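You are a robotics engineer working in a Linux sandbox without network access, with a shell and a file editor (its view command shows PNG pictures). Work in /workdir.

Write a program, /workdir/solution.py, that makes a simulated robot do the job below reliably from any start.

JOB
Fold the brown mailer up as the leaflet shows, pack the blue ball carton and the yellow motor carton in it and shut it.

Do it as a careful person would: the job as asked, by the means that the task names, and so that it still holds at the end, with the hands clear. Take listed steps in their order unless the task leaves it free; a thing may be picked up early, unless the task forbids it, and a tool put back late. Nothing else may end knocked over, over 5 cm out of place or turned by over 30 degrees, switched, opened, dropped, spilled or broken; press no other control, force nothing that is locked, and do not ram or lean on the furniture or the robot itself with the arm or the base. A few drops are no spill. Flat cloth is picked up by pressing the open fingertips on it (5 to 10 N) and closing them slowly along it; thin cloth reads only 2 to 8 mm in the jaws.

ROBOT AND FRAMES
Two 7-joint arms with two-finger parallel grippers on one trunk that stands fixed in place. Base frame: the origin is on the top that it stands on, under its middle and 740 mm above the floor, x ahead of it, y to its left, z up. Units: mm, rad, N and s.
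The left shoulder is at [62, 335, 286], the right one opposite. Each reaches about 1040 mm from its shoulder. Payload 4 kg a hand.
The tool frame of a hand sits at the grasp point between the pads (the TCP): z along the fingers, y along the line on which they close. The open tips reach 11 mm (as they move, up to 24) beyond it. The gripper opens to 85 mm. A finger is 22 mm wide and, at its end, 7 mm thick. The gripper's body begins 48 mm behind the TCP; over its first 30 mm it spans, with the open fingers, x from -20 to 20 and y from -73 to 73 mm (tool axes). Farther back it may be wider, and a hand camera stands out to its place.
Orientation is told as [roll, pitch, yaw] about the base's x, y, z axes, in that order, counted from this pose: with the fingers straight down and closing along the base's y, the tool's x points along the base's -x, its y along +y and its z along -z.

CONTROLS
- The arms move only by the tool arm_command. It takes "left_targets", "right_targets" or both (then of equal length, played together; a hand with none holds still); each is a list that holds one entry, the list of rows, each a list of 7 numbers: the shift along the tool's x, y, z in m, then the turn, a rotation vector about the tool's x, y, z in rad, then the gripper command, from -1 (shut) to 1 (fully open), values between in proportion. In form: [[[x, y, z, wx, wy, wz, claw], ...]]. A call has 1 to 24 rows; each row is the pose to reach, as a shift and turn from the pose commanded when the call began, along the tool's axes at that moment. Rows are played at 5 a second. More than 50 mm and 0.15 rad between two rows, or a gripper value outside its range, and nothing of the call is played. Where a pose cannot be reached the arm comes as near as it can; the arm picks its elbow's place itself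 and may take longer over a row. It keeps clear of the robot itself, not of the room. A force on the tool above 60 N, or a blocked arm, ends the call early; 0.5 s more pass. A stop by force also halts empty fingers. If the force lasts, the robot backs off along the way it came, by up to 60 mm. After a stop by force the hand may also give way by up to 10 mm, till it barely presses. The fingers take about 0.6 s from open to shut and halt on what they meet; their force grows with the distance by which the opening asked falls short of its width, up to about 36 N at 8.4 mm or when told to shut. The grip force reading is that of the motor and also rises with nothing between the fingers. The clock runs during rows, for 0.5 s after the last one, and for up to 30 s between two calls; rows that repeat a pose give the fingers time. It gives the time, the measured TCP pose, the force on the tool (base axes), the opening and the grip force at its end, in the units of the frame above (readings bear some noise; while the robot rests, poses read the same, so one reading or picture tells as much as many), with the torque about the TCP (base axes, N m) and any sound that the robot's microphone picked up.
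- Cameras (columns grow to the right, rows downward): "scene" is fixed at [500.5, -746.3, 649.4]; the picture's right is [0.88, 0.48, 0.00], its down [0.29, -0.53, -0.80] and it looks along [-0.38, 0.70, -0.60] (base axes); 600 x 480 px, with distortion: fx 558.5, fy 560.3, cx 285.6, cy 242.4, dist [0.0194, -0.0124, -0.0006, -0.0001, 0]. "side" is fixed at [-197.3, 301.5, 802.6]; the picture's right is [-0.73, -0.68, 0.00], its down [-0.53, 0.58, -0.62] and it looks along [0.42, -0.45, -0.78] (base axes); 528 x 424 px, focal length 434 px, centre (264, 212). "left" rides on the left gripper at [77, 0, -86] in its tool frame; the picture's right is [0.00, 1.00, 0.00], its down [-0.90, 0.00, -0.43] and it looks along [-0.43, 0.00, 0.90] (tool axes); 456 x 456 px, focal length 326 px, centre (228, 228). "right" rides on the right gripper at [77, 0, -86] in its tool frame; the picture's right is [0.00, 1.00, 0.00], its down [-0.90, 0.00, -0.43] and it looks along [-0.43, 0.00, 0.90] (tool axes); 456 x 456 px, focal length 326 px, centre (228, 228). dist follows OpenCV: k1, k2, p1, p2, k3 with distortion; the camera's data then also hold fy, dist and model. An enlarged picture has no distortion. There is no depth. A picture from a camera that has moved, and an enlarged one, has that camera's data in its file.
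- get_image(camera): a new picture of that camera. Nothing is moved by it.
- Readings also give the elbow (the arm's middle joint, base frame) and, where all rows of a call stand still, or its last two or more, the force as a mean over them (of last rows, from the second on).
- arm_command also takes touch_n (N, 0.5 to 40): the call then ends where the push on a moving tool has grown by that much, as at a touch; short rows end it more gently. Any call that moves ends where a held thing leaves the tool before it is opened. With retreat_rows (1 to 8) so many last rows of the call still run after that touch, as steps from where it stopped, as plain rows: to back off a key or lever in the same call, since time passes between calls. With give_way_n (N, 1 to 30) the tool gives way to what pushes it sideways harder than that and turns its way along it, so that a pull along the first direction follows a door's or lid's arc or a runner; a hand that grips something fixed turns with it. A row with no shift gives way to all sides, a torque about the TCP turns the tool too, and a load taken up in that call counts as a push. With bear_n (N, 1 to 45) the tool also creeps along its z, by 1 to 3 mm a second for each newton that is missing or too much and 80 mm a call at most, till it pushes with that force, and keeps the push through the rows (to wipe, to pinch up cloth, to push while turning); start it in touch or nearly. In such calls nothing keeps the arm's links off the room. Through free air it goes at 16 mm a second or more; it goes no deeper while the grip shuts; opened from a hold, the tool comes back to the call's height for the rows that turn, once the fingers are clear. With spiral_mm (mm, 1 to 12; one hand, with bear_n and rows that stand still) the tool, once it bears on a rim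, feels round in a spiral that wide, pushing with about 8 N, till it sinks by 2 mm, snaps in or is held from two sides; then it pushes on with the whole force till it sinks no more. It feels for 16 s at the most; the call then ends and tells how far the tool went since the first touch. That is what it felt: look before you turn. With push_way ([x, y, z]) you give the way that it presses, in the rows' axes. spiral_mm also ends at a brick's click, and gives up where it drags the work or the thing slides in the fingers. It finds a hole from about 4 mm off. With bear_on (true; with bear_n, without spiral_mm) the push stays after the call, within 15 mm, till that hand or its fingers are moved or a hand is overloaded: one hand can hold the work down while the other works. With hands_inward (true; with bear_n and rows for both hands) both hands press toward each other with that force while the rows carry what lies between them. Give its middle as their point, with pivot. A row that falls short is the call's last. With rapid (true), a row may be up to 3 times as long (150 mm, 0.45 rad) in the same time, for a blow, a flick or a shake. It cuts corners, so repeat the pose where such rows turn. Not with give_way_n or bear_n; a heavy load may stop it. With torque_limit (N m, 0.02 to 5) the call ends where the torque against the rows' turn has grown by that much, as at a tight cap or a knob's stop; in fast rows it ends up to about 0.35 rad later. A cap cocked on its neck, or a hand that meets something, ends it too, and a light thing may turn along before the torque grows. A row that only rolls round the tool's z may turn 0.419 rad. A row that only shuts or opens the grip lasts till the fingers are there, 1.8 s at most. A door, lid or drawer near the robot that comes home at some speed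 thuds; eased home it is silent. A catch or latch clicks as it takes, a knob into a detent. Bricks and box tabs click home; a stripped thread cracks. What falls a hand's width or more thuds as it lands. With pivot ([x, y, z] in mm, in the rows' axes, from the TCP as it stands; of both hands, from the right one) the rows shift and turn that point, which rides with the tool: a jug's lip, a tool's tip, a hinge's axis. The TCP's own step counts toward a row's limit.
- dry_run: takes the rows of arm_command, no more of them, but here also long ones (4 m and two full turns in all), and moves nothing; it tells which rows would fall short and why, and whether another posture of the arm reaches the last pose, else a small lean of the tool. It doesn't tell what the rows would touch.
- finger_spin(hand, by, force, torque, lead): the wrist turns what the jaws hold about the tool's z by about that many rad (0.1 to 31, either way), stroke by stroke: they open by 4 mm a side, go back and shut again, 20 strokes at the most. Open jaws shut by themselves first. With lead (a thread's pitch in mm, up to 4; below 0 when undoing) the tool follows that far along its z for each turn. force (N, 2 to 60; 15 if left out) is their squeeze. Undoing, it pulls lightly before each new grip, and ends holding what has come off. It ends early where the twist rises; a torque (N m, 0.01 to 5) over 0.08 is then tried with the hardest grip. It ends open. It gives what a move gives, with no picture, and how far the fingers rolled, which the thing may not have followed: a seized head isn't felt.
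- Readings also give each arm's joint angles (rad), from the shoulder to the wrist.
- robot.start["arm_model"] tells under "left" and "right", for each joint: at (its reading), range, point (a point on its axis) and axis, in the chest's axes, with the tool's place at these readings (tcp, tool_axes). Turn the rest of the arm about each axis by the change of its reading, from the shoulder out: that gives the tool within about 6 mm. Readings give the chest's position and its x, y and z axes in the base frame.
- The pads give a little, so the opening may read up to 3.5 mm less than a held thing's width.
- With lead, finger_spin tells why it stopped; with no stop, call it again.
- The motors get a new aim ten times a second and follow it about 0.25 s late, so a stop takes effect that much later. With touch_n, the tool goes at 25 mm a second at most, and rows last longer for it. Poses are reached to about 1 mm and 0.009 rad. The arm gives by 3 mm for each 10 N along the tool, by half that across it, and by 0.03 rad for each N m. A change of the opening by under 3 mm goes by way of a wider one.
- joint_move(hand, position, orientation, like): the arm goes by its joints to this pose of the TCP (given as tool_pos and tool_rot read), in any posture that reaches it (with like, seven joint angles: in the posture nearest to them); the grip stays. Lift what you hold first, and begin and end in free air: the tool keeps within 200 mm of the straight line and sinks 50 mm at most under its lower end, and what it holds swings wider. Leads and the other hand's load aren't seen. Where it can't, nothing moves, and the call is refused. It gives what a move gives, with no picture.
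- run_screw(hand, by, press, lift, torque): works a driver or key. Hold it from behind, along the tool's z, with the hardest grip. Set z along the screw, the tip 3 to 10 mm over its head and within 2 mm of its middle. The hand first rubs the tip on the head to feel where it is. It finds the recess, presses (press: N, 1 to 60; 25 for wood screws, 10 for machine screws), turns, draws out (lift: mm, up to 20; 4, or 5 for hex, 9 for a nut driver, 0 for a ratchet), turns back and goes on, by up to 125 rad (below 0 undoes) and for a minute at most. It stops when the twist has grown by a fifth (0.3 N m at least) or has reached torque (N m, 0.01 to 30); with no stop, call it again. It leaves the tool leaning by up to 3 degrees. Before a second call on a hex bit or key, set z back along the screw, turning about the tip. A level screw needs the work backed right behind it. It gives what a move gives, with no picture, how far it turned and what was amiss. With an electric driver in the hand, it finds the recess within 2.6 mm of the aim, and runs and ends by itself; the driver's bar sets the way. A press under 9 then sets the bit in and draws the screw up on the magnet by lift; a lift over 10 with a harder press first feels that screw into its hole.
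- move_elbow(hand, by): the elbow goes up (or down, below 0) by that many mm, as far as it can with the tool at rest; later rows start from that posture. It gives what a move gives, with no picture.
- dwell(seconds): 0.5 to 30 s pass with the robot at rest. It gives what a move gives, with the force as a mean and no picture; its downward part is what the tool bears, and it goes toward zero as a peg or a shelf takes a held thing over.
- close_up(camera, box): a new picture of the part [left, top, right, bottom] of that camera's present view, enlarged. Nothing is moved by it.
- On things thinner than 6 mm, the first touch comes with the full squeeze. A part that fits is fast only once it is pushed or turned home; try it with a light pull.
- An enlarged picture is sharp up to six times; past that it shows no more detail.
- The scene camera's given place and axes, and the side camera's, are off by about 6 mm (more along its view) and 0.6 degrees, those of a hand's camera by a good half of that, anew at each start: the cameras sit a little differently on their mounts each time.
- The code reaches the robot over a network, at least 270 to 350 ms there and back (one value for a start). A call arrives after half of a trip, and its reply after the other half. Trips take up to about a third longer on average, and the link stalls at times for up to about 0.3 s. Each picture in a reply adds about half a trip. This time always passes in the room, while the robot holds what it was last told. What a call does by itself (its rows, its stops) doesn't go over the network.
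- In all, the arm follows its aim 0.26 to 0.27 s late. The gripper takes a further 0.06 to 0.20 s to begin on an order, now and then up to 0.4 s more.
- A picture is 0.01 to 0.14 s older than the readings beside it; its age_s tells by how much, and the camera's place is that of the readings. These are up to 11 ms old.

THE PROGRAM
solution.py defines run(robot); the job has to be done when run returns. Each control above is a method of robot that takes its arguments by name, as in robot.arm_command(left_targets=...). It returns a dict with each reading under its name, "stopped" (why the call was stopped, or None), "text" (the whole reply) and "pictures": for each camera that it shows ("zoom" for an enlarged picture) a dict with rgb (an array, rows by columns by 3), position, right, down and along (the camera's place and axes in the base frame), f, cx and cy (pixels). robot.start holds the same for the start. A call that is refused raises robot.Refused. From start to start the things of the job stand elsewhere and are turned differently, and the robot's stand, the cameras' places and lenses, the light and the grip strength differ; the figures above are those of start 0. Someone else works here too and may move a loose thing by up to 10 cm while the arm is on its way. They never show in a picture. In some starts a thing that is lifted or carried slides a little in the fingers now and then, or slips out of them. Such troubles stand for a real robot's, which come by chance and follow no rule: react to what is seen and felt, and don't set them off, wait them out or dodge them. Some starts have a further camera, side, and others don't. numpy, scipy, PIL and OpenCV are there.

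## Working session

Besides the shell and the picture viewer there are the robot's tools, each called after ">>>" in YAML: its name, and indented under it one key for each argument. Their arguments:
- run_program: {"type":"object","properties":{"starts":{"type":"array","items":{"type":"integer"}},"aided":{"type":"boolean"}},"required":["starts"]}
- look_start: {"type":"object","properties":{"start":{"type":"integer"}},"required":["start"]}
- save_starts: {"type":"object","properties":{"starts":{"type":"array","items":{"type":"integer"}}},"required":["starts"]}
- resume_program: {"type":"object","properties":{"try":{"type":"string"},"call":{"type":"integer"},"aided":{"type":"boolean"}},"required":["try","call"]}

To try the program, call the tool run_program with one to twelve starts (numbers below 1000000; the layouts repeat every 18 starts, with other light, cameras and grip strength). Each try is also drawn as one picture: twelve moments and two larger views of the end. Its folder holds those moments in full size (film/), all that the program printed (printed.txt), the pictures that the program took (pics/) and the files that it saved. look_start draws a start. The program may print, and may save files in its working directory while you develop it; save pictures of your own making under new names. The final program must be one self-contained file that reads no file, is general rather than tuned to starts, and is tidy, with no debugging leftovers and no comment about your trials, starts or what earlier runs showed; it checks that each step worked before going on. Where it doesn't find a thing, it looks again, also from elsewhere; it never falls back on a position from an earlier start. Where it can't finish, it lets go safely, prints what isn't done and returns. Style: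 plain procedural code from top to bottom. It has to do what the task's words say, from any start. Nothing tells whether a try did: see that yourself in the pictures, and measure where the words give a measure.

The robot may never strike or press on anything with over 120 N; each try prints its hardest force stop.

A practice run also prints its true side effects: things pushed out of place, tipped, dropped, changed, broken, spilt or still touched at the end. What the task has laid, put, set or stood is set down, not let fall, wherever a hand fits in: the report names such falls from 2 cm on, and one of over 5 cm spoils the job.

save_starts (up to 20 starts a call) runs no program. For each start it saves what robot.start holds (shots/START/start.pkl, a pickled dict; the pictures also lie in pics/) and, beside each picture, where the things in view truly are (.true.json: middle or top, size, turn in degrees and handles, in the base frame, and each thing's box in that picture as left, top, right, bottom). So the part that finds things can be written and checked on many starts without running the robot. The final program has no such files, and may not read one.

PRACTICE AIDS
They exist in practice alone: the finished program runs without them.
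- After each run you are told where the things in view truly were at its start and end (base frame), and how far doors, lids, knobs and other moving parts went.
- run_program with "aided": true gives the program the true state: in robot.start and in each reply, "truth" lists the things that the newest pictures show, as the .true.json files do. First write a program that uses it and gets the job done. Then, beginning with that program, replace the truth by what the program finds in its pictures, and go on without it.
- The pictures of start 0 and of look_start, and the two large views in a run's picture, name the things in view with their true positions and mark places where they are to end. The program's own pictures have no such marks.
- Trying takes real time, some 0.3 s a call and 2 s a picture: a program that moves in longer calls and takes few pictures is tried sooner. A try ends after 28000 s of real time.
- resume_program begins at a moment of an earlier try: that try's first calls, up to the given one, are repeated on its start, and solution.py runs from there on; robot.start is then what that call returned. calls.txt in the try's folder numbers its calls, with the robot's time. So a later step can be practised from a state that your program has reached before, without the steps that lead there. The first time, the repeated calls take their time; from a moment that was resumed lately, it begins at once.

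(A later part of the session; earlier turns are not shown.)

```bash
cd /workdir && cat src/d1_views.py src/d2_fit.py
```

```text
# ---------------------------------------------------------------- cameras

EYE = vec(77, 0, -86)                   # a hand's camera in the tool frame
EYE_AXES = np.column_stack([V, vec(-0.902, 0, -0.431), vec(-0.431, 0, 0.902)])
MOUNT_LEEWAY = vec(5, 5, 5, 0.5, 0.5, 0.5, 2, 2)
FIXTURES = np.array([(-from_pole(z * Z), 0, z, 26) for z in range(110, 800, 30)] + [(-145, 0, 840, 65), (0, 0, 35, 55)]
                    + [(x, 0, 100, 42) for x in (-80, -40, 0, 45)]
                    + [(60, 330 * s, z, 58) for s in (1, -1) for z in range(20, 340, 40)], float)


def arm_balls(hand):
    """Middles and radii of balls that cover an arm, and of those that cover its fingers."""
    p, R, _ = measured(hand)
    chain = np.column_stack([arm_now(hand), LINK_RADII + 4])
    chain = np.vstack([2 * chain[0] - chain[1], chain])
    fingers = [[*(p + R @ vec(0, s * (width(hand) / 2 + out), back)), radius] for s in (1, -1)
               for back, out, radius in ((10, 4, 14), (-8, 7, 16), (-26, 12, 20), (-48, 8, 26))]
    return np.vstack([np.linspace(chain[i], chain[i + 1], 4)[:3] for i in range(8)] + [chain[8:10]]), np.array(fingers)


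def view_of(name, picture):
    """A picture with its camera's data and the balls that hide things from it.

    Its tint holds the logarithms of red over green and of green over blue, which shade leaves unchanged."""
    balls = [FIXTURES]
    for hand in HANDS:
        arm, fingers = arm_balls(hand)
        balls += [arm[:16] if hand == name else arm, fingers]
    light = np.log(cv2.GaussianBlur(picture['rgb'].astype(np.float32), (0, 0), 0.7) + 4)
    return SimpleNamespace(
        name=name, rgb=picture['rgb'], tint=light[..., :2] - light[..., 1:] - S.casts[name],
        eye=np.array(picture['position'], float),
        R=np.column_stack([picture['right'], picture['down'], picture['along']]),
        focal=vec(picture['f'], picture.get('fy', picture['f'])), centre=vec(picture['cx'], picture['cy']),
        dist=np.array(picture.get('dist', np.zeros(5)), float), balls=np.vstack(balls))


def balance(views):
    """Takes one camera's colour cast out of its pictures, so that their coolest greys have no tint."""
    tints = np.vstack([cv2.blur(view.tint, (7, 7))[view.rgb.min(-1) > 45][::9] for view in views])
    cast = np.median(tints[np.argsort(tints.sum(-1))[len(tints) // 10:len(tints) // 3]], 0)
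    S.casts[views[0].name] += cast
    for view in views:
        view.tint -= cast


def take_view(name):
    return view_of(name, call('get_image', camera=name)['pictures'][name])


def pixels(view, points, mount=None):
    """Where points appear in a picture. A mount holds the errors of a camera's seat and of its arm's readings."""
    shift, turn, offset = np.split(S.mounts[view.name] if mount is None else mount, (3, 6))
    ahead = (points + vec(*offset, 0) - view.eye) @ (view.R @ rot(turn, length(turn))) + shift
    xy = ahead[..., :2] / np.maximum(ahead[..., 2:], 1)
    r2, (k1, k2, p1, p2, k3) = np.minimum(dot(xy, xy), 1.5)[..., None], view.dist
    xy = xy * (1 + r2 * (k1 + r2 * (k2 + r2 * k3)) + 2 * (xy @ vec(p2, p1))[..., None]) + r2 * vec(p2, p1)
    return xy * view.focal + view.centre - 0.5


def framed(view, at):
    return ((at > 1) & (at < vec(*view.rgb.shape[1::-1]) - 2)).all(-1)


def hidden(eye, points, balls):
    """Which points lie behind one of the balls."""
    to_balls = balls[:, :3] - eye
    nearest = unit(points - eye) @ to_balls.T
    along = np.clip(nearest, 0, length(points - eye)[..., None])
    return (dot(to_balls, to_balls) - 2 * along * nearest + along ** 2 < balls[:, 3] ** 2).any(-1)


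def seen(view, points):
    return framed(view, pixels(view, points)) & ~hidden(view.eye, points, view.balls)


def read(image, at):
    """An image's values at these pixels."""
    column, row = np.moveaxis(np.clip(at.round(), 0, vec(*image.shape[1::-1]) - 1).astype(int), -1, 0)
    return image[row, column]


def coloured(tint, kind):
    """Which tints are those of the mailer, of a carton or of the tray."""
    red, green = tint[..., 0], tint[..., 1]
    if kind == 'mailer':
        return (red > 0.08) & (red < 0.38) & (green > 0.15) & (green < 0.55) & (red + green > 0.3)
    if kind == 'blue':
        return (red < 0.15) & (green < -0.14) & (red + green < -0.16)
    if kind == 'yellow':
        return (red > 0) & (green > np.minimum(np.maximum(0.65, 2 * red), 0.1 + 3.3 * red)) & (green > 0.25)
    return (red > 0.5) & (green < 0.4)


def strength(tint, kind):
    """A measure that falls steadily from the colour of a thing to the colours round it."""
    red, green = tint[..., 0], tint[..., 1]
    if kind == 'mailer':
        return np.clip(red + green, -0.1, 0.65)
    return np.clip(-red - green, -0.6, 0.9) if kind == 'blue' else np.clip(green - red / 2, -0.2, 0.9)


def share_seen(hand, pose, points):
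    """The share of these points that a hand's camera would see from a pose."""
    eye = pose[0] + pose[1] @ EYE
    x, y, z = ((points - eye) @ pose[1] @ EYE_AXES).T
    in_picture = (np.abs(x) < 0.66 * z) & (y > -0.66 * z) & (y < 0.3 * z)
    return np.mean(in_picture & ~hidden(eye, points, np.vstack([FIXTURES, *arm_balls(OTHER[hand])])))


def gap_to_other(hand, balls):
    """The least gap between an arm along each of several paths and the other arm, as it stands and as it will rise."""
    other = OTHER[hand]
    risen = ease_of(other, [[above(measured(other))]], swivels=(0,))[2][0, 0]
    return arms_gap(balls, np.array([arm_now(other), risen]))


def go_and_see(points, earlier=()):
    """Takes a free hand to where it sees these points from a new side. Returns its picture in a list."""
    options, target = [], points.mean(0) * vec(1, 1, 0)
    for hand in (hand for hand in HANDS if hand != S.holder):
        poses = []
        for distance, turn, top in product((60, 160, 260), range(0, 360, 20), (1, -1)):
            way = heading(turn)
            R = lean(np.degrees(np.arctan2(distance, 400)) - 14 * top, way, top * way)
            poses.append((target + way * distance + Z * 400 - R @ EYE, R, S.aim[hand][2]))
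        margin, swivel, balls = ease_of(hand, [[pose] for pose in poses])
        for i in np.flatnonzero((margin > 15) & (gap_to_other(hand, balls) > 55)):
            p, R, _ = poses[i]
            novelty = min([length(p + R @ EYE - view.eye) for view in earlier] + [250]) / 250
            way = length(p - S.aim[hand][0]) / 2000 + (3 - np.trace(R.T @ S.aim[hand][1])) / 30
            options.append((share_seen(hand, poses[i], points) * novelty - way, hand, poses[i], swivel[i]))
    for _, hand, pose, swivel in sorted(options, key=lambda option: -option[0])[:3]:
        try:
            rise(hand)
            swing_to(hand, pose, swivel)
            return [take_view(hand)]
        except Failed:
            continue
    return []


def pan(hand):
    """Pictures all round from one spot near the flat blank, taken as the upright hand rolls."""
    middle = spots(weight_centre()[None], S.place)[0]
    points = middle + grid(range(-400, 401, 40), range(-400, 401, 40), [380])
    points = points[(length((points - shoulder(hand))[:, :2]) > 300) & (length(points[:, :2]) > 180)]
    paths = [[(p, lean(0, U, heading(bearing(p - shoulder(hand)) + turn)), 85.0) for turn in range(-150, 151, 60)]
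             for p in points]
    margin, swivel, balls = ease_of(hand, paths, swivels=(0, -20))
    margin = np.minimum(margin, gap_to_other(hand, balls) - 30)
    best = np.argmax(np.minimum(margin, 15) - length((points - middle)[:, :2]) / 100)
    path = min(paths[best], paths[best][::-1], key=lambda path: -np.trace(path[0][1].T @ S.aim[hand][1]))
    rise(hand)
    swing_to(hand, path[0], swivel[best])
    views = []
    for pose in path:
        glide(hand, [pose, pose, pose], turn=0.14)
        views.append(take_view(hand))
    balance(views)
    return views


# ---------------------------------------------------------------- matching shapes to pictures

def make_solid(outline, height):
    """The bounding planes of an upright prism, and points along its edges with the edges' directions."""
    corners = np.array([(u, v, 0.0) for u, v in outline])
    sides = np.roll(corners, -1, 0) - corners
    normals = unit(np.cross(sides, Z))
    normals *= np.sign(dot(normals, corners - corners.mean(0)))[:, None]
    points, ways = [], []
    for corner, side in zip(corners, sides):
        count = int(round(length(side) / 10))
        for k, z in product(range(count), (0, height)):
            points.append(corner + side * (k + 0.5) / count + z * Z)
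            ways.append(unit(side))
    return SimpleNamespace(normals=np.vstack([normals, Z, -Z]), offsets=np.r_[dot(normals, corners), height, 0],
                           points=np.array(points), ways=np.array(ways))


def block_solid(long, wide, high):
    return {'whole': make_solid(rectangle(-long / 2, long / 2, -wide / 2, wide / 2), high)}


SHAPES = {'mailer': {name: make_solid(panel[3], CARD) for name, panel in PANELS.items()},
          **{name: block_solid(*size) for name, size in CARTONS.items()}}


def posed(kind, place, folds):
    """A thing's solids, each with its turn and shift in the base frame."""
    origin, M = frames(place)
    parts = panel_frames(folds) if kind == 'mailer' else {'whole': (np.eye(3), CARD * Z)}
    return [(SHAPES[kind][name], M @ R, origin + M @ t) for name, (R, t) in parts.items()]


def edge_points(solids):
    return np.vstack([solid.points @ R.T + t for solid, R, t in solids])


def covered(eye, points, solids, depth=np.inf):
    """Which rays from the eye through the points meet a solid, within depth times the point's distance."""
    met = np.zeros(len(points), bool)
    for solid, R, t in solids:
        normals = solid.normals @ R.T
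        rate = normals @ (points - eye).T + 1e-9
        crossing = (solid.offsets + normals @ (t - eye))[:, None] / rate
        met |= np.where(rate < 0, crossing, 0).max(0) < np.where(rate > 0, crossing, depth).min(0).clip(None, depth)
    return met


def silhouette(eye, solids):
    """The numbers of the edge points that lie on a thing's outline as seen from the eye, and their outward ways."""
    points = edge_points(solids)
    across = unit(np.cross(points - eye, np.vstack([solid.ways @ R.T for solid, R, _ in solids])))
    numbers, outward = np.tile(np.arange(len(points)), 2), np.vstack([across, -across])
    for offset in (0.2, 3.5, 7, -4):
        keep = covered(eye, points[numbers] + offset * outward, solids) == (offset < 0)
        numbers, outward = numbers[keep], outward[keep]
    return numbers, outward


def outline_in(view, kind, solids):
    """The same for the part of the outline that a picture shows, with the points themselves."""
    numbers, outward = silhouette(view.eye, solids)
    points = edge_points(solids)[numbers]
    keep = seen(view, points + 4 * outward) & seen(view, points - 4 * outward)
    if kind != 'mailer':
        keep &= ~covered(view.eye, points + 2 * outward + Z, posed('mailer', S.place, S.folds), 0.99)
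    return numbers[keep], outward[keep], points[keep]


def agreement(views, kind, place, folds):
    """How many points of a thing's outline the pictures bear out, and how many they show in all."""
    solids, good, count = posed(kind, place, folds), 0, 0
    for view in views:
        _, outward, points = outline_in(view, kind, solids)
        gap = np.maximum(3.5, 2.5 * length(points - view.eye) / view.focal[0])[:, None] * outward
        inside, outside = (coloured(read(view.tint, pixels(view, points + s * gap)), kind) for s in (-1, 1))
        good, count = good + np.sum(inside & ~outside), count + len(points)
    return good, count


def rank(views, kind, places, folds, slack):
    """These places for a thing, sorted by how well its outline, give or take slack, suits the pictures."""
    score, middle = np.zeros(len(places)), places.mean(0)
    origin, M = frames(middle)
    solids = posed(kind, np.zeros(3), folds)
    for view in views:
        numbers, outward = silhouette(M.T @ (view.eye - origin) if any(folds.values()) else 2000 * Z, solids)
        pick = np.linspace(0, len(numbers) - 1, 60).astype(int)
        points, outward = edge_points(solids)[numbers[pick]], outward[pick]
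        mask = np.pad(coloured(view.tint, kind)[1:-1, 1:-1], 1).astype(np.int8)
        for part in np.array_split(np.arange(len(places)), 1 + len(places) // 4000):
            inside, outside = (pixels(view, spots(points + s * slack * outward, places[part])) for s in (-1, 1))
            score[part] += ((read(mask, inside) - read(mask, outside)) * framed(view, outside)).sum(-1)
    return places[np.argsort(-score)]


def find_edges(view, kind, solids, reach):
    """Looks across each point of the outline, reach mm either way, for the step in colour.

    Returns the points' numbers, the pixels of the steps and the vectors that turn a miss in pixels into mm."""
    numbers, outward, points = outline_in(view, kind, solids)
    if not len(numbers):
        return numbers, np.zeros((0, 2)), np.zeros((0, 2))
    at = pixels(view, points)
    across = pixels(view, points + outward) - at
    along = unit(pixels(view, points + np.cross(outward, unit(points - view.eye))) - at)
    across -= along * dot(across, along)[:, None]
    span = np.maximum(reach * length(across), 2.5)
    offsets = np.arange(-int(span.max()) - 4, int(span.max()) + 4.1, 0.5)
    line = (at[:, None] + offsets[:, None] * unit(across)[:, None]).astype(np.float32)
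    tint = cv2.remap(view.tint, line, None, cv2.INTER_LINEAR, borderMode=cv2.BORDER_REPLICATE)
    level = strength(tint, kind)
    step = cv2.filter2D(level, -1, np.float32([[1, 2, 2, 2, 1, 0, -1, -2, -2, -2, -1]]) / 8)
    valid = coloured(np.roll(tint, 5, 1), kind) & ~coloured(np.roll(tint, -5, 1), kind)
    merit = np.where(valid & (np.abs(offsets) <= span[:, None]), step * (1 - 0.3 * np.abs(offsets) / span[:, None]), 0)
    best = merit.argmax(1)
    weights = np.maximum(step, 1e-6) ** 3 * (np.abs(offsets - offsets[best][:, None]) <= 2)
    found = at + (weights @ offsets / weights.sum(1))[:, None] * unit(across)
    keep = merit.max(1) > 0.08
    return numbers[keep], found[keep], (across / dot(across, across)[:, None])[keep]


def fit(views, kind, place, folds, leeway, reaches, cameras=()):
    """Adjusts a thing's place, the folds named in leeway and the mounts of these cameras to the pictures."""
    def unpack(x):
        mounts = dict(zip(cameras, x[3 + len(leeway):].reshape(-1, len(MOUNT_LEEWAY))))
        return x[:3], {**folds, **dict(zip(leeway, x[3:]))}, {**S.mounts, **mounts}

    def misses(x):
        at, angles, mounts = unpack(x)
        points = edge_points(posed(kind, at, angles))
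        return np.concatenate([dot(pixels(view, points[numbers], mounts[view.name]) - found, scale)
                               for view, (numbers, found, scale) in zip(views, edges)])

    x = np.concatenate([place, [folds.get(name, 0.0) for name in leeway]] + [S.mounts[name] for name in cameras])
    prior = np.r_[x[:3 + len(leeway)], np.zeros(len(MOUNT_LEEWAY) * len(cameras))]
    stiffness = np.concatenate([[20, 20, 8], list(leeway.values())] + [MOUNT_LEEWAY] * len(cameras)) ** -2.0
    for reach in reaches:
        solids = posed(kind, *unpack(x)[:2])
        edges = [find_edges(view, kind, solids, reach) for view in views]
        trust = np.concatenate([np.full(len(edge[0]), 0.5 if view.name in HANDS else 0.05)
                                for view, edge in zip(views, edges)])
        miss, change = misses(x), np.zeros(len(x))
        slopes = np.column_stack([misses(x + 0.05 * unit_step) - miss for unit_step in np.eye(len(x))]) / 0.05
        for scale in np.geomspace(reach, max(1.0, reach / 5), 8):
            weights = trust / (1 + ((miss + slopes @ change) / scale) ** 2) ** 2
            normal = slopes.T @ (weights[:, None] * slopes) + np.diag(stiffness)
            change = -np.linalg.solve(normal, slopes.T @ (weights * miss) + stiffness * (x - prior))
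        x = x + change
        place, folds, S.mounts = unpack(x)
    good, count = agreement(views, kind, place, folds)
    doubt = np.sqrt(np.diag(np.linalg.inv(normal)))
    return SimpleNamespace(place=place, folds=folds, good=good, count=count, share=good / (count + 5),
                           doubt=length(doubt[:3] * vec(1, 1, 2)), fold_doubt=dict(zip(leeway, doubt[3:])))


def best_fit(views, kind, ranked, folds, leeway, reaches):
    """Fits a thing from the first few distinct places of a ranking and keeps the best result."""
    results = []
    while len(ranked) and len(results) < 4:
        results.append(fit(views, kind, ranked[0], folds, leeway, reaches))
        ranked = ranked[apart(ranked, ranked[0]) > 45]
    return max(results, key=lambda result: 1.5 * result.good - 0.5 * result.count, default=None)


def cells_of(views, kind, spacing, height):
    """The points of a level grid at which most pictures show the colour of a thing."""
    cells = grid(range(-600, 901, spacing), range(-900, 901, spacing), [height])
    votes = np.zeros(len(cells))
    for view in views:
        at = pixels(view, cells)
        votes += framed(view, at) * coloured(read(view.tint, at), kind)
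    return cells[votes >= max(1, votes.max() / 2)]


def search(views, kind):
    """Looks for the flat blank or a carton anywhere on the bench."""
    spacing, height, turns, slack = (24, 3, range(-180, 180, 8), 18) if kind == 'mailer' else (8, 14, range(0, 180, 15), 7)
    cells = cells_of(views, kind, spacing, height)
    if not len(cells):
        return None
    places = np.vstack([cells * vec(1, 1, 0) + turn * Z for turn in turns])
    return best_fit(views, kind, rank(views, kind, places, {}, slack), {}, {}, (1.5 * slack, slack, 6, 4))
```

```bash
cd /workdir && cat src/d3_look.py src/e_hold.py
```

```text
# ---------------------------------------------------------------- looking

def regions(mask, size):
    """The connected parts of a mask that are at least size cells wide, as masks over its flattened cells."""
    kernel = cv2.getStructuringElement(cv2.MORPH_ELLIPSE, (size, size))
    count, labels = cv2.connectedComponents(cv2.morphologyEx(mask.astype(np.uint8), cv2.MORPH_OPEN, kernel))
    return [labels.ravel() == label for label in range(1, count)]


def straight_side(cells, turns):
    """The one of these bearings towards which a patch of cells has its longest straight side."""
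    out = cells @ heading(turns).T
    return turns[np.argmax((out > np.quantile(out, 0.999, axis=0) - 30).sum(0))]


def easel_block(cells, front):
    """The leaflet's stand, from the cells that it covers or hides. It faces the bench's front, more or less."""
    way = heading(straight_side(cells, front + np.arange(-35, 35.1, 1)))
    foot, along = np.quantile(cells @ way, 0.999) + 8, np.cross(Z, way)
    spread = cells[cells @ way > foot - 45] @ along
    spare = max(EASEL[0] - np.ptp(spread), 10)
    return (np.array([cos(26) * way + sin(26) * Z, -way, along, -along]),
            vec(cos(26) * foot, EASEL[1] + 15 - foot, spread.max() + spare, spare - spread.min()), EASEL[2])


def map_bench(views):
    """Finds the bench's edges, the walls and what else stands on the bench, by the colour round the blank."""
    shape = (181, 221)
    cells = grid(np.linspace(-800, 1000, shape[0]), np.linspace(-1100, 1100, shape[1]), [0])
    blank = covered(vec(*S.place[:2], 5000), cells, posed('mailer', S.place, {}))
    away = 10 * cv2.distanceTransform((~blank).reshape(shape).astype(np.uint8), cv2.DIST_L2, 5).ravel()
    shown, bare, wooden, red = np.zeros((4, len(cells)))
    for name in {view.name for view in views}:
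        own = [view for view in views if view.name == name]
        visible = np.array([seen(view, cells) & (length(cells - view.eye) < (1100 if name in HANDS else 1700)) for view in own])
        tints = np.array([read(cv2.blur(view.tint, (5, 5)), pixels(view, cells)) for view in own])
        beside = tints[visible & (away > 15) & (away < 80)]
        if len(beside) > 100:
            tints -= np.median(beside[beside.sum(-1) < np.median(beside.sum(-1)) + 0.02], 0)
            shown += visible.sum(0)
            bare += (visible & (np.abs(tints) < vec(0.03, 0.04)).all(-1)).sum(0)
            wooden += (visible & (tints.sum(-1) > 0.4)).sum(0)
            red += (visible & coloured(tints, 'tray')).sum(0)
    bare = (bare > 0.3 * shown) & ~blank
    top = cells[max(regions((bare | (away < 15)).reshape(shape), 5), key=np.sum) & bare]
    front = straight_side(top, S.place[2] - 90 + np.arange(-55, 55.1, 0.5))
    S.edges = [(way, np.quantile(top @ way, 0.999) + 3) for way in heading(front + vec(0, 90, 180, 270))]
    S.walls, S.blocks, stand = [], {}, np.zeros((0, 3))
    for k in (1, 2, 3):
        depth = edge_distance(cells, [S.edges[k]])
        beyond = (depth < -20) & (depth > -200) & (edge_distance(cells, S.edges[:k] + S.edges[k + 1:]) > 0) & (shown > 0)
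        if k == 2 or np.sum(beyond & (wooden > 0.5 * shown)) <= 0.3 * np.sum(beyond):
            S.walls.append(S.edges[k])
        else:
            S.blocks['things on the next table', k] = -S.edges[k][0][None], vec(-S.edges[k][1] - 172), 12.0
    taken = (shown > 0) & ~bare & (away > 15) & (edge_distance(cells, S.edges) > 10)
    for k, part in enumerate(sorted(regions(taken.reshape(shape), 9), key=np.sum, reverse=True)):
        if np.mean(red[part] > 0.5 * shown[part]) > 0.25:
            S.blocks[k] = make_block(cells[part], 25)
        elif len(stand) and cKDTree(stand).query(cells[part])[0].min() > 150:
            S.blocks[k] = make_block(cells[part], EASEL[2])
        else:
            stand = np.vstack([stand, cells[part]])
            S.blocks['leaflet'] = easel_block(stand, front)


def fixed_views():
    return [take_view(name) for name in S.mounts if name not in HANDS]


def survey():
    """Finds the flat blank, measures the cameras' seats against it and maps the bench."""
    views = fixed_views() + [take_view(hand) for hand in HANDS]
    found = search(views, 'mailer')
    if found and found.share > 0.2:
        S.place = found.place
    first = min(HANDS, key=lambda hand: length(S.aim[hand][0][:2] - S.place[:2]))
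    home = above(S.aim[first])
    views = pan(first) + fixed_views()
    swing_to(first, home, 0.0)
    views += pan(OTHER[first]) + fixed_views()
    found = search([view for view in views if view.name in HANDS], 'mailer')
    if found:
        found = fit(views, 'mailer', found.place, {}, {}, (25, 18, 12, 8, 5, 4, 3), tuple(S.mounts))
    if not found or found.share < 0.6:
        raise Failed('the flat blank was not found')
    S.place, S.folds = found.place, dict(FLAT)
    map_bench(views)
    S.cartons = {name: found.place for name in CARTONS for found in [search(views, name)] if found}


def views_of(points):
    """Pictures of the fixed cameras and of the hands' cameras that have some of these points in view."""
    return fixed_views() + [take_view(hand) for hand in HANDS if share_seen(hand, measured(hand), points) > 0.15]


def fold_leeway():
    """How far each fold that can move may have moved since it was last seen."""
    leeway = {name: 6.0 for name in ('front', 'back', 'lid', 'flap')}
    for s in (1, -1):
        leeway['wing', s] = 6.0
        if s not in S.locked:
            leeway.update({('front ear', s): 6.0, ('back ear', s): 6.0, ('outer', s): 3.0, ('inner', s): 3.0})
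    return {name: slack if S.folds.get(name, 0) > 10 else 1.5 for name, slack in leeway.items()}


def positions(name):
    """The ways in which a fold may stand. A side wall's three folds go together."""
    if name[0] != 'outer':
        return [{name: angle} for angle in range(0, 121, 10)]
    return [dict(zip((name, ('top', name[1]), ('inner', name[1])), angles))
            for angles in ((0, 0, 0), (20, 0, 0), (40, 0, 0), (45, 25, 35), (50, 40, 60), (70, 50, 70), (90, 85, 95))]


def match_mailer(views, unsure):
    """Fits the mailer to the pictures: where it was, else round about. The unsure folds may stand at any angle."""
    found = fit(views, 'mailer', S.place, S.folds, fold_leeway(), (10, 6, 4))
    if found.share < 0.6:
        ranked = rank(views, 'mailer', S.place + grid(range(-132, 133, 12), range(-132, 133, 12), range(-42, 43, 6)), S.folds, 9)
        other = best_fit(views, 'mailer', ranked, S.folds, fold_leeway(), (14, 9, 6, 4))
        if other.share > found.share + 0.15:
            found = other

    def merit(change):
        good, count = agreement(views, 'mailer', found.place, {**found.folds, **change})
        return 1.15 * good - count

    for name in unsure:
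        change = max(positions(name), key=merit)
        if merit(change) > merit({}) + 8:
            found = fit(views, 'mailer', found.place, {**found.folds, **change}, {**fold_leeway(), name: 10.0}, (8, 5, 4))
    return found


def look(unsure=(), quick=False):
    """Finds how the mailer lies now. Unless quick, a free hand goes to look too in case of doubt or surprise."""
    views = views_of(spots(mailer_points(S.folds), S.place))
    for tries in range(3):
        found = match_mailer(views, unsure)
        surprise = any(abs(found.folds.get(name, 0) - S.folds.get(name, 0)) > 20 for name in unsure)
        if found.share > 0.5:
            if found.doubt < 1.5 or apart(found.place, S.place) > 3 * found.doubt:
                S.place = found.place
            if quick or tries == 2 or (found.doubt < 1.5 and not surprise):
                S.folds = found.folds
                return
        if quick or tries == 2:
            break
        views = views + go_and_see(spots(mailer_points(S.folds), S.place), [view for view in views if view.name in HANDS])
    if not quick:
        raise Failed('the mailer was not found')


def folded(name):
    return S.folds.get(name, 0) > (50 if name == 'front' else 60)


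def confirm(expected, tolerance=25):
    """Checks in pictures that these folds stand about as expected."""
    S.folds.update(expected)
    look(list(expected))
    if any(S.folds[name] < angle - tolerance for name, angle in expected.items()):
        raise Failed('a fold has sprung back')


def find_carton(name):
    """The place of a carton, seen by a hand's camera from nearby."""
    views = []
    for tries in range(4):
        guess = S.cartons.get(name, S.place)
        points = spots(grid((-40, 0, 40), (-30, 30), [20]), guess)
        if tries == 0:
            views = views_of(points)
        elif tries < 3 or name in S.cartons:
            views += go_and_see(points, [view for view in views if view.name in HANDS])
        found = search(views, name)
        if found and found.share > 0.35:
            S.cartons[name] = found.place
            near = [view for view in views if view.name in HANDS and length(view.eye - points.mean(0)) < 560]
            found = fit(near, name, found.place, {}, {}, (8, 5, 4)) if near else None
            if found and found.share > 0.45 and found.doubt < 5:
                S.cartons[name] = found.place
                return found.place
    raise Failed(f'the {name} carton was not found')


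# ---------------------------------------------------------------- holding and placing the mailer

def front_grip(u, tilt, camera):
    """A pinch on the front wall; tilt leans the wrist towards +u, and camera is the side that the camera faces."""
    return tips(vec(u, -54, 27), lean(tilt, U, camera * U))


GRIPS = {(u * s, tilt * s, camera): front_grip(u * s, tilt * s, camera)
         for u, tilt in ((58, 10), (48, 24), (30, 0)) for s in (1, -1) for camera in (1, -1)}


def grips_opposite(s):
    return {key: [grip] for key, grip in GRIPS.items() if key[0] * s < -40}


def tilted(grip, roll, pitch=0.0):
    """The grip with the mailer's side at +u raised by roll and its lid raised by pitch."""
    T, foot = rot(V, -roll) @ rot(U, pitch), vec(-93 * np.sign(roll), -54, 0)
    return foot + T @ (grip[0] - foot) + Z, T @ grip[1], grip[2]


def approach(hand, pose, swivel, balls):
    """Brings a hand down to a pose in the mailer's frame. A mailer that nobody holds is looked at first."""
    if S.holder is None:
        park(OTHER[hand], balls)
    rise(hand)
    swing_to(hand, above(placed(pose)), swivel)
    if S.holder is None:
        expected = S.place
        look(quick=True)
        if apart(expected, S.place) > 15:
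            raise Failed('the mailer has been moved')
    work(hand, [above(pose), pose, pose])


def enter(plan, part):
    """Brings the hand for a part of the plan to the start of its path, and returns that hand and that path."""
    approach(plan.hand[part], plan.path[part][0], plan.swivel[part], plan.balls[part])
    return plan.hand[part], plan.path[part]


def check_pinch(hand):
    if not 0.8 < width(hand) < 7:
        raise Failed('the card is not between the fingers')


def take_hold(hand, key, swivel, balls):
    """Lowers the open fingers over the front wall, which may lean out, and shuts them on it."""
    if (hand, key) == (S.holder, S.grip):
        return
    let_go()
    grip, out = GRIPS[key], 0 if S.locked else np.clip(60 * cos(S.folds['front']), 10, 36)
    astride = opened(shifted(grip, -out / 2 * V), 34 + out)
    approach(hand, shifted(astride, 50 * Z), swivel, balls)
    if work(hand, [astride], step=6, touch_n=12):
        raise Failed('the fingers came down on the front wall')
    S.holder, S.grip = hand, key
    work(hand, [opened(grip, 32), opened(grip, 18), grip, grip, grip])
    check_pinch(hand)


def hold_front(plan):
    take_hold(plan.hand['hold'], plan.key['hold'], plan.swivel['hold'], plan.balls['hold'])
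    return plan.hand['hold'], GRIPS[plan.key['hold']]


def let_go(opening=30.0):
    hand, S.holder, S.grip = S.holder, None, None
    if hand:
        if S.aim[hand][2] < opening and width(hand) > 0.8:
            set_grip(hand, opening)
        glide(hand, [shifted(S.aim[hand], 50 * Z)], step=20)
        rise(hand)


def pressing(u, v, R, opening=0.0):
    """The pose with the lowest corner of the fingertips a little above a spot of the flat card."""
    down = R.T @ -Z
    corner = vec(11 * np.clip(down[0] * 50, -1, 1), (opening / 2 + 3.3) * np.clip(down[1] * 50, -1, 1), -3)
    return tips(vec(u, v, 13), R, opening, corner + 3 * unit(down * vec(0, 1, 1)))


def touch_card(hand, pose):
    if not work(hand, [shifted(pose, -16 * Z)], step=2, touch_n=2):
        raise Failed('the fingers did not meet the card')
    S.holder = hand


def bear_down(hand, pose, force):
    """A hand that stands at a pressing pose presses the card on the bench and keeps pressing."""
    touch_card(hand, pose)
    for _ in range(3):
        press(hand, force, 3, bear_on=True)
        if S.readings[hand + '_contact_force'][2] > 0.6 * force:
            return
    raise Failed('the holding hand does not press on the card')


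def place_in(hand, grip):
    """The place of a thing that a hand holds with this grip."""
    p, R, _ = S.aim[hand]
    M = R @ grip[1].T
    return vec(*(p - M @ grip[0])[:2], bearing(M[:, 0]))


def slide(hand, key, places):
    """Slides the mailer through these places by its front wall."""
    balls = np.vstack(ease_at(hand, [above(GRIPS[key]), GRIPS[key]], places, swivels=(0,))[2])
    if (hand, key) == (S.holder, S.grip):
        park(OTHER[hand], balls)
    take_hold(hand, key, 0.0, balls)
    places = places + np.linspace(1, 0, len(places))[:, None] * wrap(S.place - places[0])
    try:
        lead(hand, [placed(shifted(GRIPS[key], Z), place) for place in places[1:]] + [placed(GRIPS[key], places[-1])], 25)
    finally:
        S.place = place_in(hand, GRIPS[key])
    check_pinch(hand)
    look()
    if apart(S.place, places[-1]) > 30:
        raise Failed('the mailer did not follow the hand')


def plan_here(ways):
    return choose(ways, S.place[None], np.zeros(1))


def drag(goal):
    """Draws the flat blank some way towards goal with a fingertip, which slips on it for half of its stroke."""
    shift = unplaced((goal * vec(1, 1, 0), DOWN, 0))[0]
    shift *= min(1, 65 / length(shift))
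    starts = {(turn, camera): pressing(*-0.4 * shift[:2], lean(30, heading(turn), camera * heading(turn)))
              for turn in range(0, 360, 30) for camera in (1, -1)}
    plan = plan_here([way_of(work={key: [pose, shifted(pose, 1.8 * shift)] for key, pose in starts.items()})])
    if plan.margin < -15:
        raise Failed('no hand reaches the flat blank')
    hand, path = enter(plan, 'work')
    touch_card(hand, path[0])
    press(hand, 8, 3, shift=frames(S.place)[1] @ (1.8 * shift))
    let_go()
    S.place = S.place + (goal - S.place) * min(1, 65 / apart(goal, S.place))
    look()


def arrange_flat(ways):
    """Picks a way to do a step on the flat blank, which has no handle, and drags it only if it has to."""
    plan = plan_here(ways)
    for _ in range(6):
        if plan.margin >= 10:
            break
        places = S.place + grid(range(-180, 181, 12), range(-180, 181, 12), [0])
        places = places[(footing(places) > 10) | (apart(places, S.place) < 1)]
        other = choose(ways, places, apart(places, S.place) / 5 + 10)
        if other.score <= plan.score:
            break
        drag(other.place)
        plan = plan_here(ways)
    return plan


def arrange_folded(ways):
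    """Picks a way to do a step, and first slides the mailer if there is a better place for it."""
    plan, legs = plan_here(ways), []
    grips = {(hand, key): [above(grip), grip] for hand in HANDS for key, grip in GRIPS.items()}
    for spacing in (30, 18):
        if plan.margin >= 20 and plan.score > -10:
            break
        chart = explore(S.place, spacing, footing, grips, (S.holder, S.grip))
        reached = np.isfinite(chart.cost[0]) & (footing(chart.places) > 8)
        other = choose(ways, chart.places[reached], chart.cost[0, reached]) if reached.any() else plan
        if other.score > plan.score:
            plan, legs = other, legs_to(chart, other.place, (other.hand.get('hold'), other.key.get('hold')))
    for (hand, key), places in legs:
        slide(hand, key, places)
    return plan


def arrange(ways):
    plan = arrange_folded(ways) if folded('front') else arrange_flat(ways)
    if plan.margin < -15:
        raise Failed('the arms cannot reach the mailer as this step needs')
    return plan
```

```bash
cd /workdir && cat src/f_steps.py
```

```text
# ---------------------------------------------------------------- the walls

def lifting(u, deg, overlap):
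    """Upright shut fingers with their narrow side against the edge of the front wall as it rises."""
    radius = 60.5 - overlap
    return tips(vec(u, -54 - radius * cos(deg), radius * sin(deg) - 0.5), lean(0, -V, -V), 0.0, CORNER)


def ploughing(u, f, deg, radius, tilt=38.0, turn=0.0):
    """Leaning shut fingers under the front wall (f = -1) or the back wall (f = 1) as it is folded by deg."""
    way = f * cos(turn) * V + sin(turn) * U
    return tips(swung(vec(u, 54 * f, CARD / 2), f * V, deg, radius), lean(tilt, way, way), 0.0, CORNER)


def front_path(u, tilt, turn):
    rising = [lifting(u, *at) for at in ((0, 8), (5, 8), (12, 8), (22, 8), (30, 7), (45, 6), (60, 5), (70, 4))]
    return ([shifted(lifting(u, 0, -9.5), 9 * Z), lifting(u, 0, -4.5)] + rising + [lifting(u, 70, -12), lifting(u, 15, -25)]
            + [ploughing(u, -1, deg, radius, tilt, turn) for deg, radius in [(12, 80)] + [(d, 50) for d in range(18, 147, 8)]])


def raise_front():
    """Lifts the front wall by its edge, then folds it well past upright so that it stays up."""
    if folded('front'):
        return
    holds = {(turn, camera): [pressing(0, 30 + abs(turn) / 4, lean(25, heading(90 + turn), camera * heading(90 + turn)), 80)]
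             for turn in (0, 25, -25, 50, -50) for camera in (1, -1)}
    paths = {(u, turn): front_path(u, 35, turn) for u, turn in ((30, 0), (-30, 0), (30, 30), (-30, -30))}
    plan = arrange([way_of(0, [(0, -40, 0)], swept({'front': 30}, {'front': 90}, {'front': 145}), hold=holds, work=paths)])
    holder, path = enter(plan, 'hold')
    bear_down(holder, path[0], 35)
    hand, path = enter(plan, 'work')
    work(hand, path[1:10], step=2.5)
    work(hand, path[10:14], step=10)
    work(hand, path[14:], step=8)
    wait(4)
    work(hand, path[:20:-1] + [shifted(path[20], -30 * V)], step=12)
    rise(hand)
    let_go()
    confirm({'front': 85})


def back_path(s, turn):
    R = ploughing(0, 1, 0, 0, turn=turn)[1]
    spiral = ((20, 15, 198), (20, 30, 195), (20, 45, 192), (0, 60, 188), (0, 80, 175), (-20, 95, 150), (-20, 98, 120),
              (-20, 98, 80), (-20, 100, 50), (-20, 115, 50), (-20, 130, 52), (-20, 138, 54), (-20, 142, 54))
    return ([tips(vec(35 * s, v, z), R, 0.0, CORNER) for v, z in ((305, 30), (254, 16))]
            + [ploughing(u * s, 1, deg, radius, turn=turn) for u, deg, radius in spiral])


def raise_back():
    """Tips the blank so that a finger gets under the lid, then folds the back wall well past upright."""
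    if folded('back'):
        return
    ways = []
    for s in (1, -1):
        moving = np.vstack([swept({'back': 15}, {'back': 60}, {'back': 150}), grid((100 * s, 160 * s, 222 * s), (-55, 55), [50])])
        ways.append(way_of(
            s, [(-150 * s, -10, 0), (0, 54, 0)], moving, work={turn: back_path(s, turn * s) for turn in (0, 25)},
            hold={key: [grip, tilted(grip, 25 * s, 14)] for key, grip in GRIPS.items() if abs(key[0]) < 50},
            hold_side={(turn, camera): [pressing(-150 * s, -10, lean(38, way, rot(Z, camera) @ way))]
                       for turn in (0, 30) for way in [-s * cos(turn) * U - sin(turn) * V] for camera in (0, 90, -90)}))
    plan = arrange(ways)
    holder, grip = hold_front(plan)
    work(holder, [tilted(grip, 0, 14), tilted(grip, 25 * plan.side, 14)], step=10)
    check_pinch(holder)
    hand, path = enter(plan, 'work')
    work(hand, path[1:2], step=15)
    work(holder, [tilted(grip, 0, 14), tilted(grip, 0, 5)], step=10, turn=0.08)
    let_go()
    S.folds['back'] = 5
    S.holder = hand
    approach(holder, plan.path['hold_side'][0], plan.swivel['hold_side'], None)
    bear_down(holder, plan.path['hold_side'][0], 25)
    work(hand, path[2:], step=12)
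    press(hand, 15, 10)
    depth = S.aim[hand][0][2] - 5.3
    for force in (25, 33, 33, 33, 38, 38, 42, 42):
        if S.aim[hand][0][2] > depth:
            press(hand, force, 7)
    wait(2)
    work(hand, path[:9:-1] + [shifted(path[10], 90 * V)], step=12)
    rise(hand)
    let_go()
    confirm({'back': 84})


def sweeping(s, f, crease, radius, gain, deg):
    """Leaning shut fingers on the outer face of an ear or wing with an upright crease, as it is folded by deg."""
    turn = -5 + min(deg, 150) * gain
    way = s * cos(turn) * U - f * sin(turn) * V
    R, face = lean(38, way, way), s * sin(deg) * U + f * cos(deg) * V
    point = crease + radius * (s * cos(deg) * U - f * sin(deg) * V) + face * (CARD / 2 + 6.3 * abs(face @ R[:, 1]))
    return tips(point, R, 0.0, CORNER)


def sweep_path(s, f, crease, radius, gain, most):
    arc = [sweeping(s, f, crease, radius, gain, deg) for deg in np.linspace(0, most, 13)]
    behind = shifted(arc[0], 32 * f * V)
    return [shifted(behind, 60 * s * U), behind] + arc


def sweep(hand, path, s, seconds):
    """Folds an ear or wing far past square, so that it springs back to square, and leaves it."""
    work(hand, path[:2], step=25)
    work(hand, path[2:], step=9)
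    wait(seconds)
    work(hand, [path[12], path[10], path[8], shifted(path[8], 70 * s * U)], step=20)


def ear_paths(s):
    return (sweep_path(s, 1, vec(90.2 * s, 54, 28), 33, 0.28, 165),
            sweep_path(s, -1, vec(90.2 * s, -54, 28), 33, 0.16, 150))


def fold_ears():
    """Folds in the two ears of one side."""
    sides = [s for s in (1, -1) if not (folded(('back ear', s)) and folded(('front ear', s)))]
    if not sides:
        return
    plan = arrange([way_of(s, work={0: sum(ear_paths(s), [])}, hold=grips_opposite(s)) for s in sides])
    hold_front(plan)
    hand, _ = enter(plan, 'work')
    for path in ear_paths(plan.side):
        sweep(hand, path, plan.side, 2)
    rise(hand)
    confirm({('back ear', plan.side): 86, ('front ear', plan.side): 82})


def nudge_path(u, turn):
    arc = [ploughing(u, 1, deg, 50, turn=turn) for deg in (70, 95, 80)]
    away = shifted(arc[0], 90 * V)
    return [away, shifted(arc[0], 10 * V)] + arc[1:] + [away]


def side_pose(s, point, opening, tilt, finger):
    """A hand at a side wall; point is the outer face of its inner finger (-1) or the pad of its outer finger (1)."""
    R = lean(tilt, s * U, -V)
    outward = np.sign(R[:, 1] @ (s * U))
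    return tips(point, R, opening, outward * finger * (opening / 2 + 6.3 * (finger < 0)) * V)


def side_paths(s):
    """The paths that get under a side wall, raise it, crease its top down on the ears and roll the rest over them."""
    crease = vec(93 * s, -8, CARD / 2)
    under = [side_pose(s, vec(238 * s, -8, 25), 0, 25, -1), side_pose(s, vec(203 * s, -8, 12), 0, 38, -1)]
    rising = [side_pose(s, swung(crease, s * U, deg, radius), opening, 38, -1) for deg, radius, opening in
              ((25, 106, 0), (50, 104, 0), (70, 100, 0), (70, 100, 28), (70, 100, 55), (85, 98, 55))]
    rolling = [side_pose(s, vec(u * s, -8, z), opening, tilt, 1) for u, z, opening, tilt in
               ((115, 52, 55, 38), (97, 44, 55, 38), (97, 54, 28, 34), (96, 46, 20, 22), (96, 38, 34, 14),
                (95, 30, 38, 0), (95, 20, 36, 0), (95, 13, 30, 0), (95, 12, 20, 0))]
    return under, rising, rolling


def lock_side(hand, s):
    """Squeezes the rolled wall, drags its tabs down to their slots and presses them home. Returns whether they clicked."""
    grip, clicks = side_pose(s, vec(94.5 * s, -8, 12), 9, 0, 1), S.clicks
    work(hand, [opened(grip, 20), opened(grip, 12), opened(grip, 6), opened(grip, 0), opened(grip, 0)], step=3)
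    work(hand, [opened(grip, 7)] * 3 + [opened(shifted(grip, -7 * Z), 7)], step=2)
    work(hand, [opened(grip, 7), opened(grip, 40)], step=4)
    over = tips(vec(88 * s, -8, 82), grip[1])
    work(hand, [opened(over, 40), over, over], step=20)
    for v in (0, 24, -20):
        top = shifted(over, v * V - 20 * Z)
        work(hand, [shifted(top, 9 * Z)], step=15)
        work(hand, [top], step=3)
        press(hand, 20, 8)
        work(hand, [shifted(top, 15 * Z)], step=10)
        if S.clicks >= clicks + 2:
            break
    return S.clicks > clicks


def roll_side():
    """Raises one side wall and rolls it over the ears until its tabs click into their slots."""
    ways = []
    for s in (s for s in (1, -1) if s not in S.locked):
        holds = {key: path + [tilted(path[0], 12 * s)] for key, path in grips_opposite(s).items()}
        ways.append(way_of(s, [(85 * s, 0, 0), (-93 * s, -20, 0)], grid((160 * s, 222 * s), (-55, 0, 55), [30]),
                           work={0: sum(side_paths(s), [])}, hold=holds))
        if not S.locked:
            ways[-1].parts['nudge'] = {turn: nudge_path(30 * s, turn * s) for turn in (0, 30, 55)}
    if not ways:
        return
    plan = arrange(ways)
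    s = plan.side
    holder, grip = hold_front(plan)
    if 'nudge' in plan.path:
        hand, path = enter(plan, 'nudge')
        work(hand, path[1:2], step=25)
        work(hand, path[2:3], step=6)
        work(hand, path[3:4], step=2)
        work(hand, path[4:], step=20)
    under, rising, rolling = side_paths(s)
    hand, _ = enter(plan, 'work')
    work(holder, [tilted(grip, 12 * s)], step=10, turn=0.08)
    check_pinch(holder)
    work(hand, under[1:], step=15)
    work(holder, [grip], step=10, turn=0.08)
    work(hand, rising, step=11)
    S.folds.update({('outer', s): 50, ('top', s): 40, ('inner', s): 60})
    work(hand, rolling[:2], step=6)
    work(hand, rolling[2:4], step=2.5, turn=0.05)
    work(hand, rolling[4:6], step=4, turn=0.06)
    work(hand, rolling[6:], step=3)
    if not lock_side(hand, s):
        raise Failed('the tabs of a side wall did not click home')
    rise(hand)
    S.folds.update({('top', s): 85, ('inner', s): 95})
    confirm({('outer', s): 90})
    S.locked.append(s)


# ---------------------------------------------------------------- the lid

LID_HINGE = vec(0, 57.5, 62)
FLAP_HINGE = vec(0, 62, 166.3)


def wing_path(s):
    return sweep_path(s, 1, vec(82.5 * s, 61, 122), 36, 0.35, 172)


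def lid_grip(u, height, tilt, camera):
    return tips(vec(u, FLAP_HINGE[1], height), lean(tilt, U, camera * U))


def over_lid(grip):
    """The open hand above the upright lid, which leans back a little."""
    return opened(shifted(grip, (250 - grip[0][2]) * Z + 10 * V), 64)


def pinch_lid(plan, part):
    hand, (_, grip, *_) = enter(plan, part)
    if work(hand, [opened(shifted(grip, 10 * V), 64)], step=8, touch_n=12):
        raise Failed('the fingers came down on the flap')
    work(hand, [opened(shifted(grip, 10 * V), 30), opened(grip, 15), grip, grip, grip], step=4)
    check_pinch(hand)
    return hand


def fold_wing():
    """One hand holds the lid by its top while the other folds a wing."""
    ways = []
    for s in (s for s in (1, -1) if not folded(('wing', s))):
        grips = {(tilt, camera): lid_grip(0, 152, -s * tilt, camera) for tilt in (0, 12) for camera in (1, -1)}
        ways.append(way_of(s, work={0: wing_path(s)}, hold_lid={key: [over_lid(grip), grip] for key, grip in grips.items()}))
    if not ways:
        return
    plan = arrange(ways)
    let_go()
    S.holder = pinch_lid(plan, 'hold_lid')
    hand, path = enter(plan, 'work')
    sweep(hand, path, plan.side, 5)
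    rise(hand)
    let_go(50)
    confirm({('wing', plan.side): 95})


def bending(camera, deg):
    """The pinch on the flap with the flap bent forward by deg."""
    (p, R, _), T = lid_grip(0, 175, 0, camera), rot(U, deg)
    return FLAP_HINGE + T @ (p - FLAP_HINGE), T @ R, 0.0


def bend_flap(plan):
    """Creases the flap so that it stays bent forward by about 40 degrees."""
    hand, path = pinch_lid(plan, 'bend'), plan.path['bend']
    work(hand, path[2:], step=10, turn=0.09)
    S.folds['flap'] = 40
    wait(5)
    work(hand, [path[7], path[6], path[5], opened(path[5], 30)], step=10, turn=0.09)
    work(hand, [opened(shifted(path[5], -70 * path[5][1][:, 2]), 30)], step=15)


def on_lid(deg, along):
    """A point of the lid once it has come down by deg from upright, and the way that its outer face looks."""
    return LID_HINGE + along * (cos(deg) * Z - sin(deg) * V), cos(deg) * V + sin(deg) * Z


def touching(point, face, finger, opening, tilt, camera):
    """An open hand whose front (-1) or rear (1) fingertip touches the card at point."""
    R = lean(tilt, -V, camera * U)
    return tips(point + (CARD / 2 + 3.15) * face, R, opening, vec(0, finger * np.sign(R[1, 1]) * (opening / 2 + 3.15), -3.15))


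def tuck_path(camera):
    """The front finger leads the flap's edge in behind the front wall; then the rear finger takes the lid down."""
    path = []
    for lid, flap, along, opening, tilt in (
            (-6, 15, 45, 30, 15), (-2, 42, 45, 30, 15), (14, 46, 44, 35, 15), (30, 50, 42, 45, 15), (42, 60, 39, 45, 22),
            (47, 75, 37, 45, 30), (48, 95, 35, 45, 32), (49, 114, 34, 45, 32), (57, 114, 34, 45, 31), (64, 114, 34, 45, 30)):
        point, face = on_lid(lid + flap, along)
        path.append(touching(point - LID_HINGE + on_lid(lid, 104.3)[0], face, -1, opening, tilt, camera))
    return path + [touching(*on_lid(lid, along), 1, opening, tilt, camera) for lid, along, opening, tilt in
                   ((68, 63, 45, 20), (71, 62, 70, 10), (80, 62, 72, 8), (90, 62, 72, 8), (94, 62, 72, 8))]


def shut_lid():
    """With one finger behind the mailer, the other hand bends the flap, tucks it in and presses the lid down."""
    backs = {turn: ploughing(0, 1, 84, 34, 45, turn) for turn in (0, 30, -30)}
    plan = arrange([way_of(
        on_bench=grid((-93, 93), (-54, 54), [0]),
        bend={camera: [over_lid(bending(camera, 0))] + [bending(camera, deg) for deg in range(0, 71, 10)] for camera in (1, -1)},
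        tuck={camera: tuck_path(camera) for camera in (1, -1)},
        hold_back={turn: [shifted(pose, 45 * V), pose] for turn, pose in backs.items()})])
    let_go()
    holder, path = enter(plan, 'hold_back')
    S.holder = holder
    work(holder, [shifted(path[1], 8 * V)], step=15)
    work(holder, path[1:], step=3)
    if S.folds['flap'] < 25:
        bend_flap(plan)
    hand, path = enter(plan, 'tuck')
    for pose in path[1:]:
        work(hand, [pose], step=6, turn=0.07)
    wait(5)
    work(hand, [shifted(path[-1], 60 * Z)], step=8)
    rise(hand)
    work(holder, plan.path['hold_back'][:1], step=15)
    let_go()
    S.folds['flap'] = 90
    confirm({'lid': 91}, 10)
```

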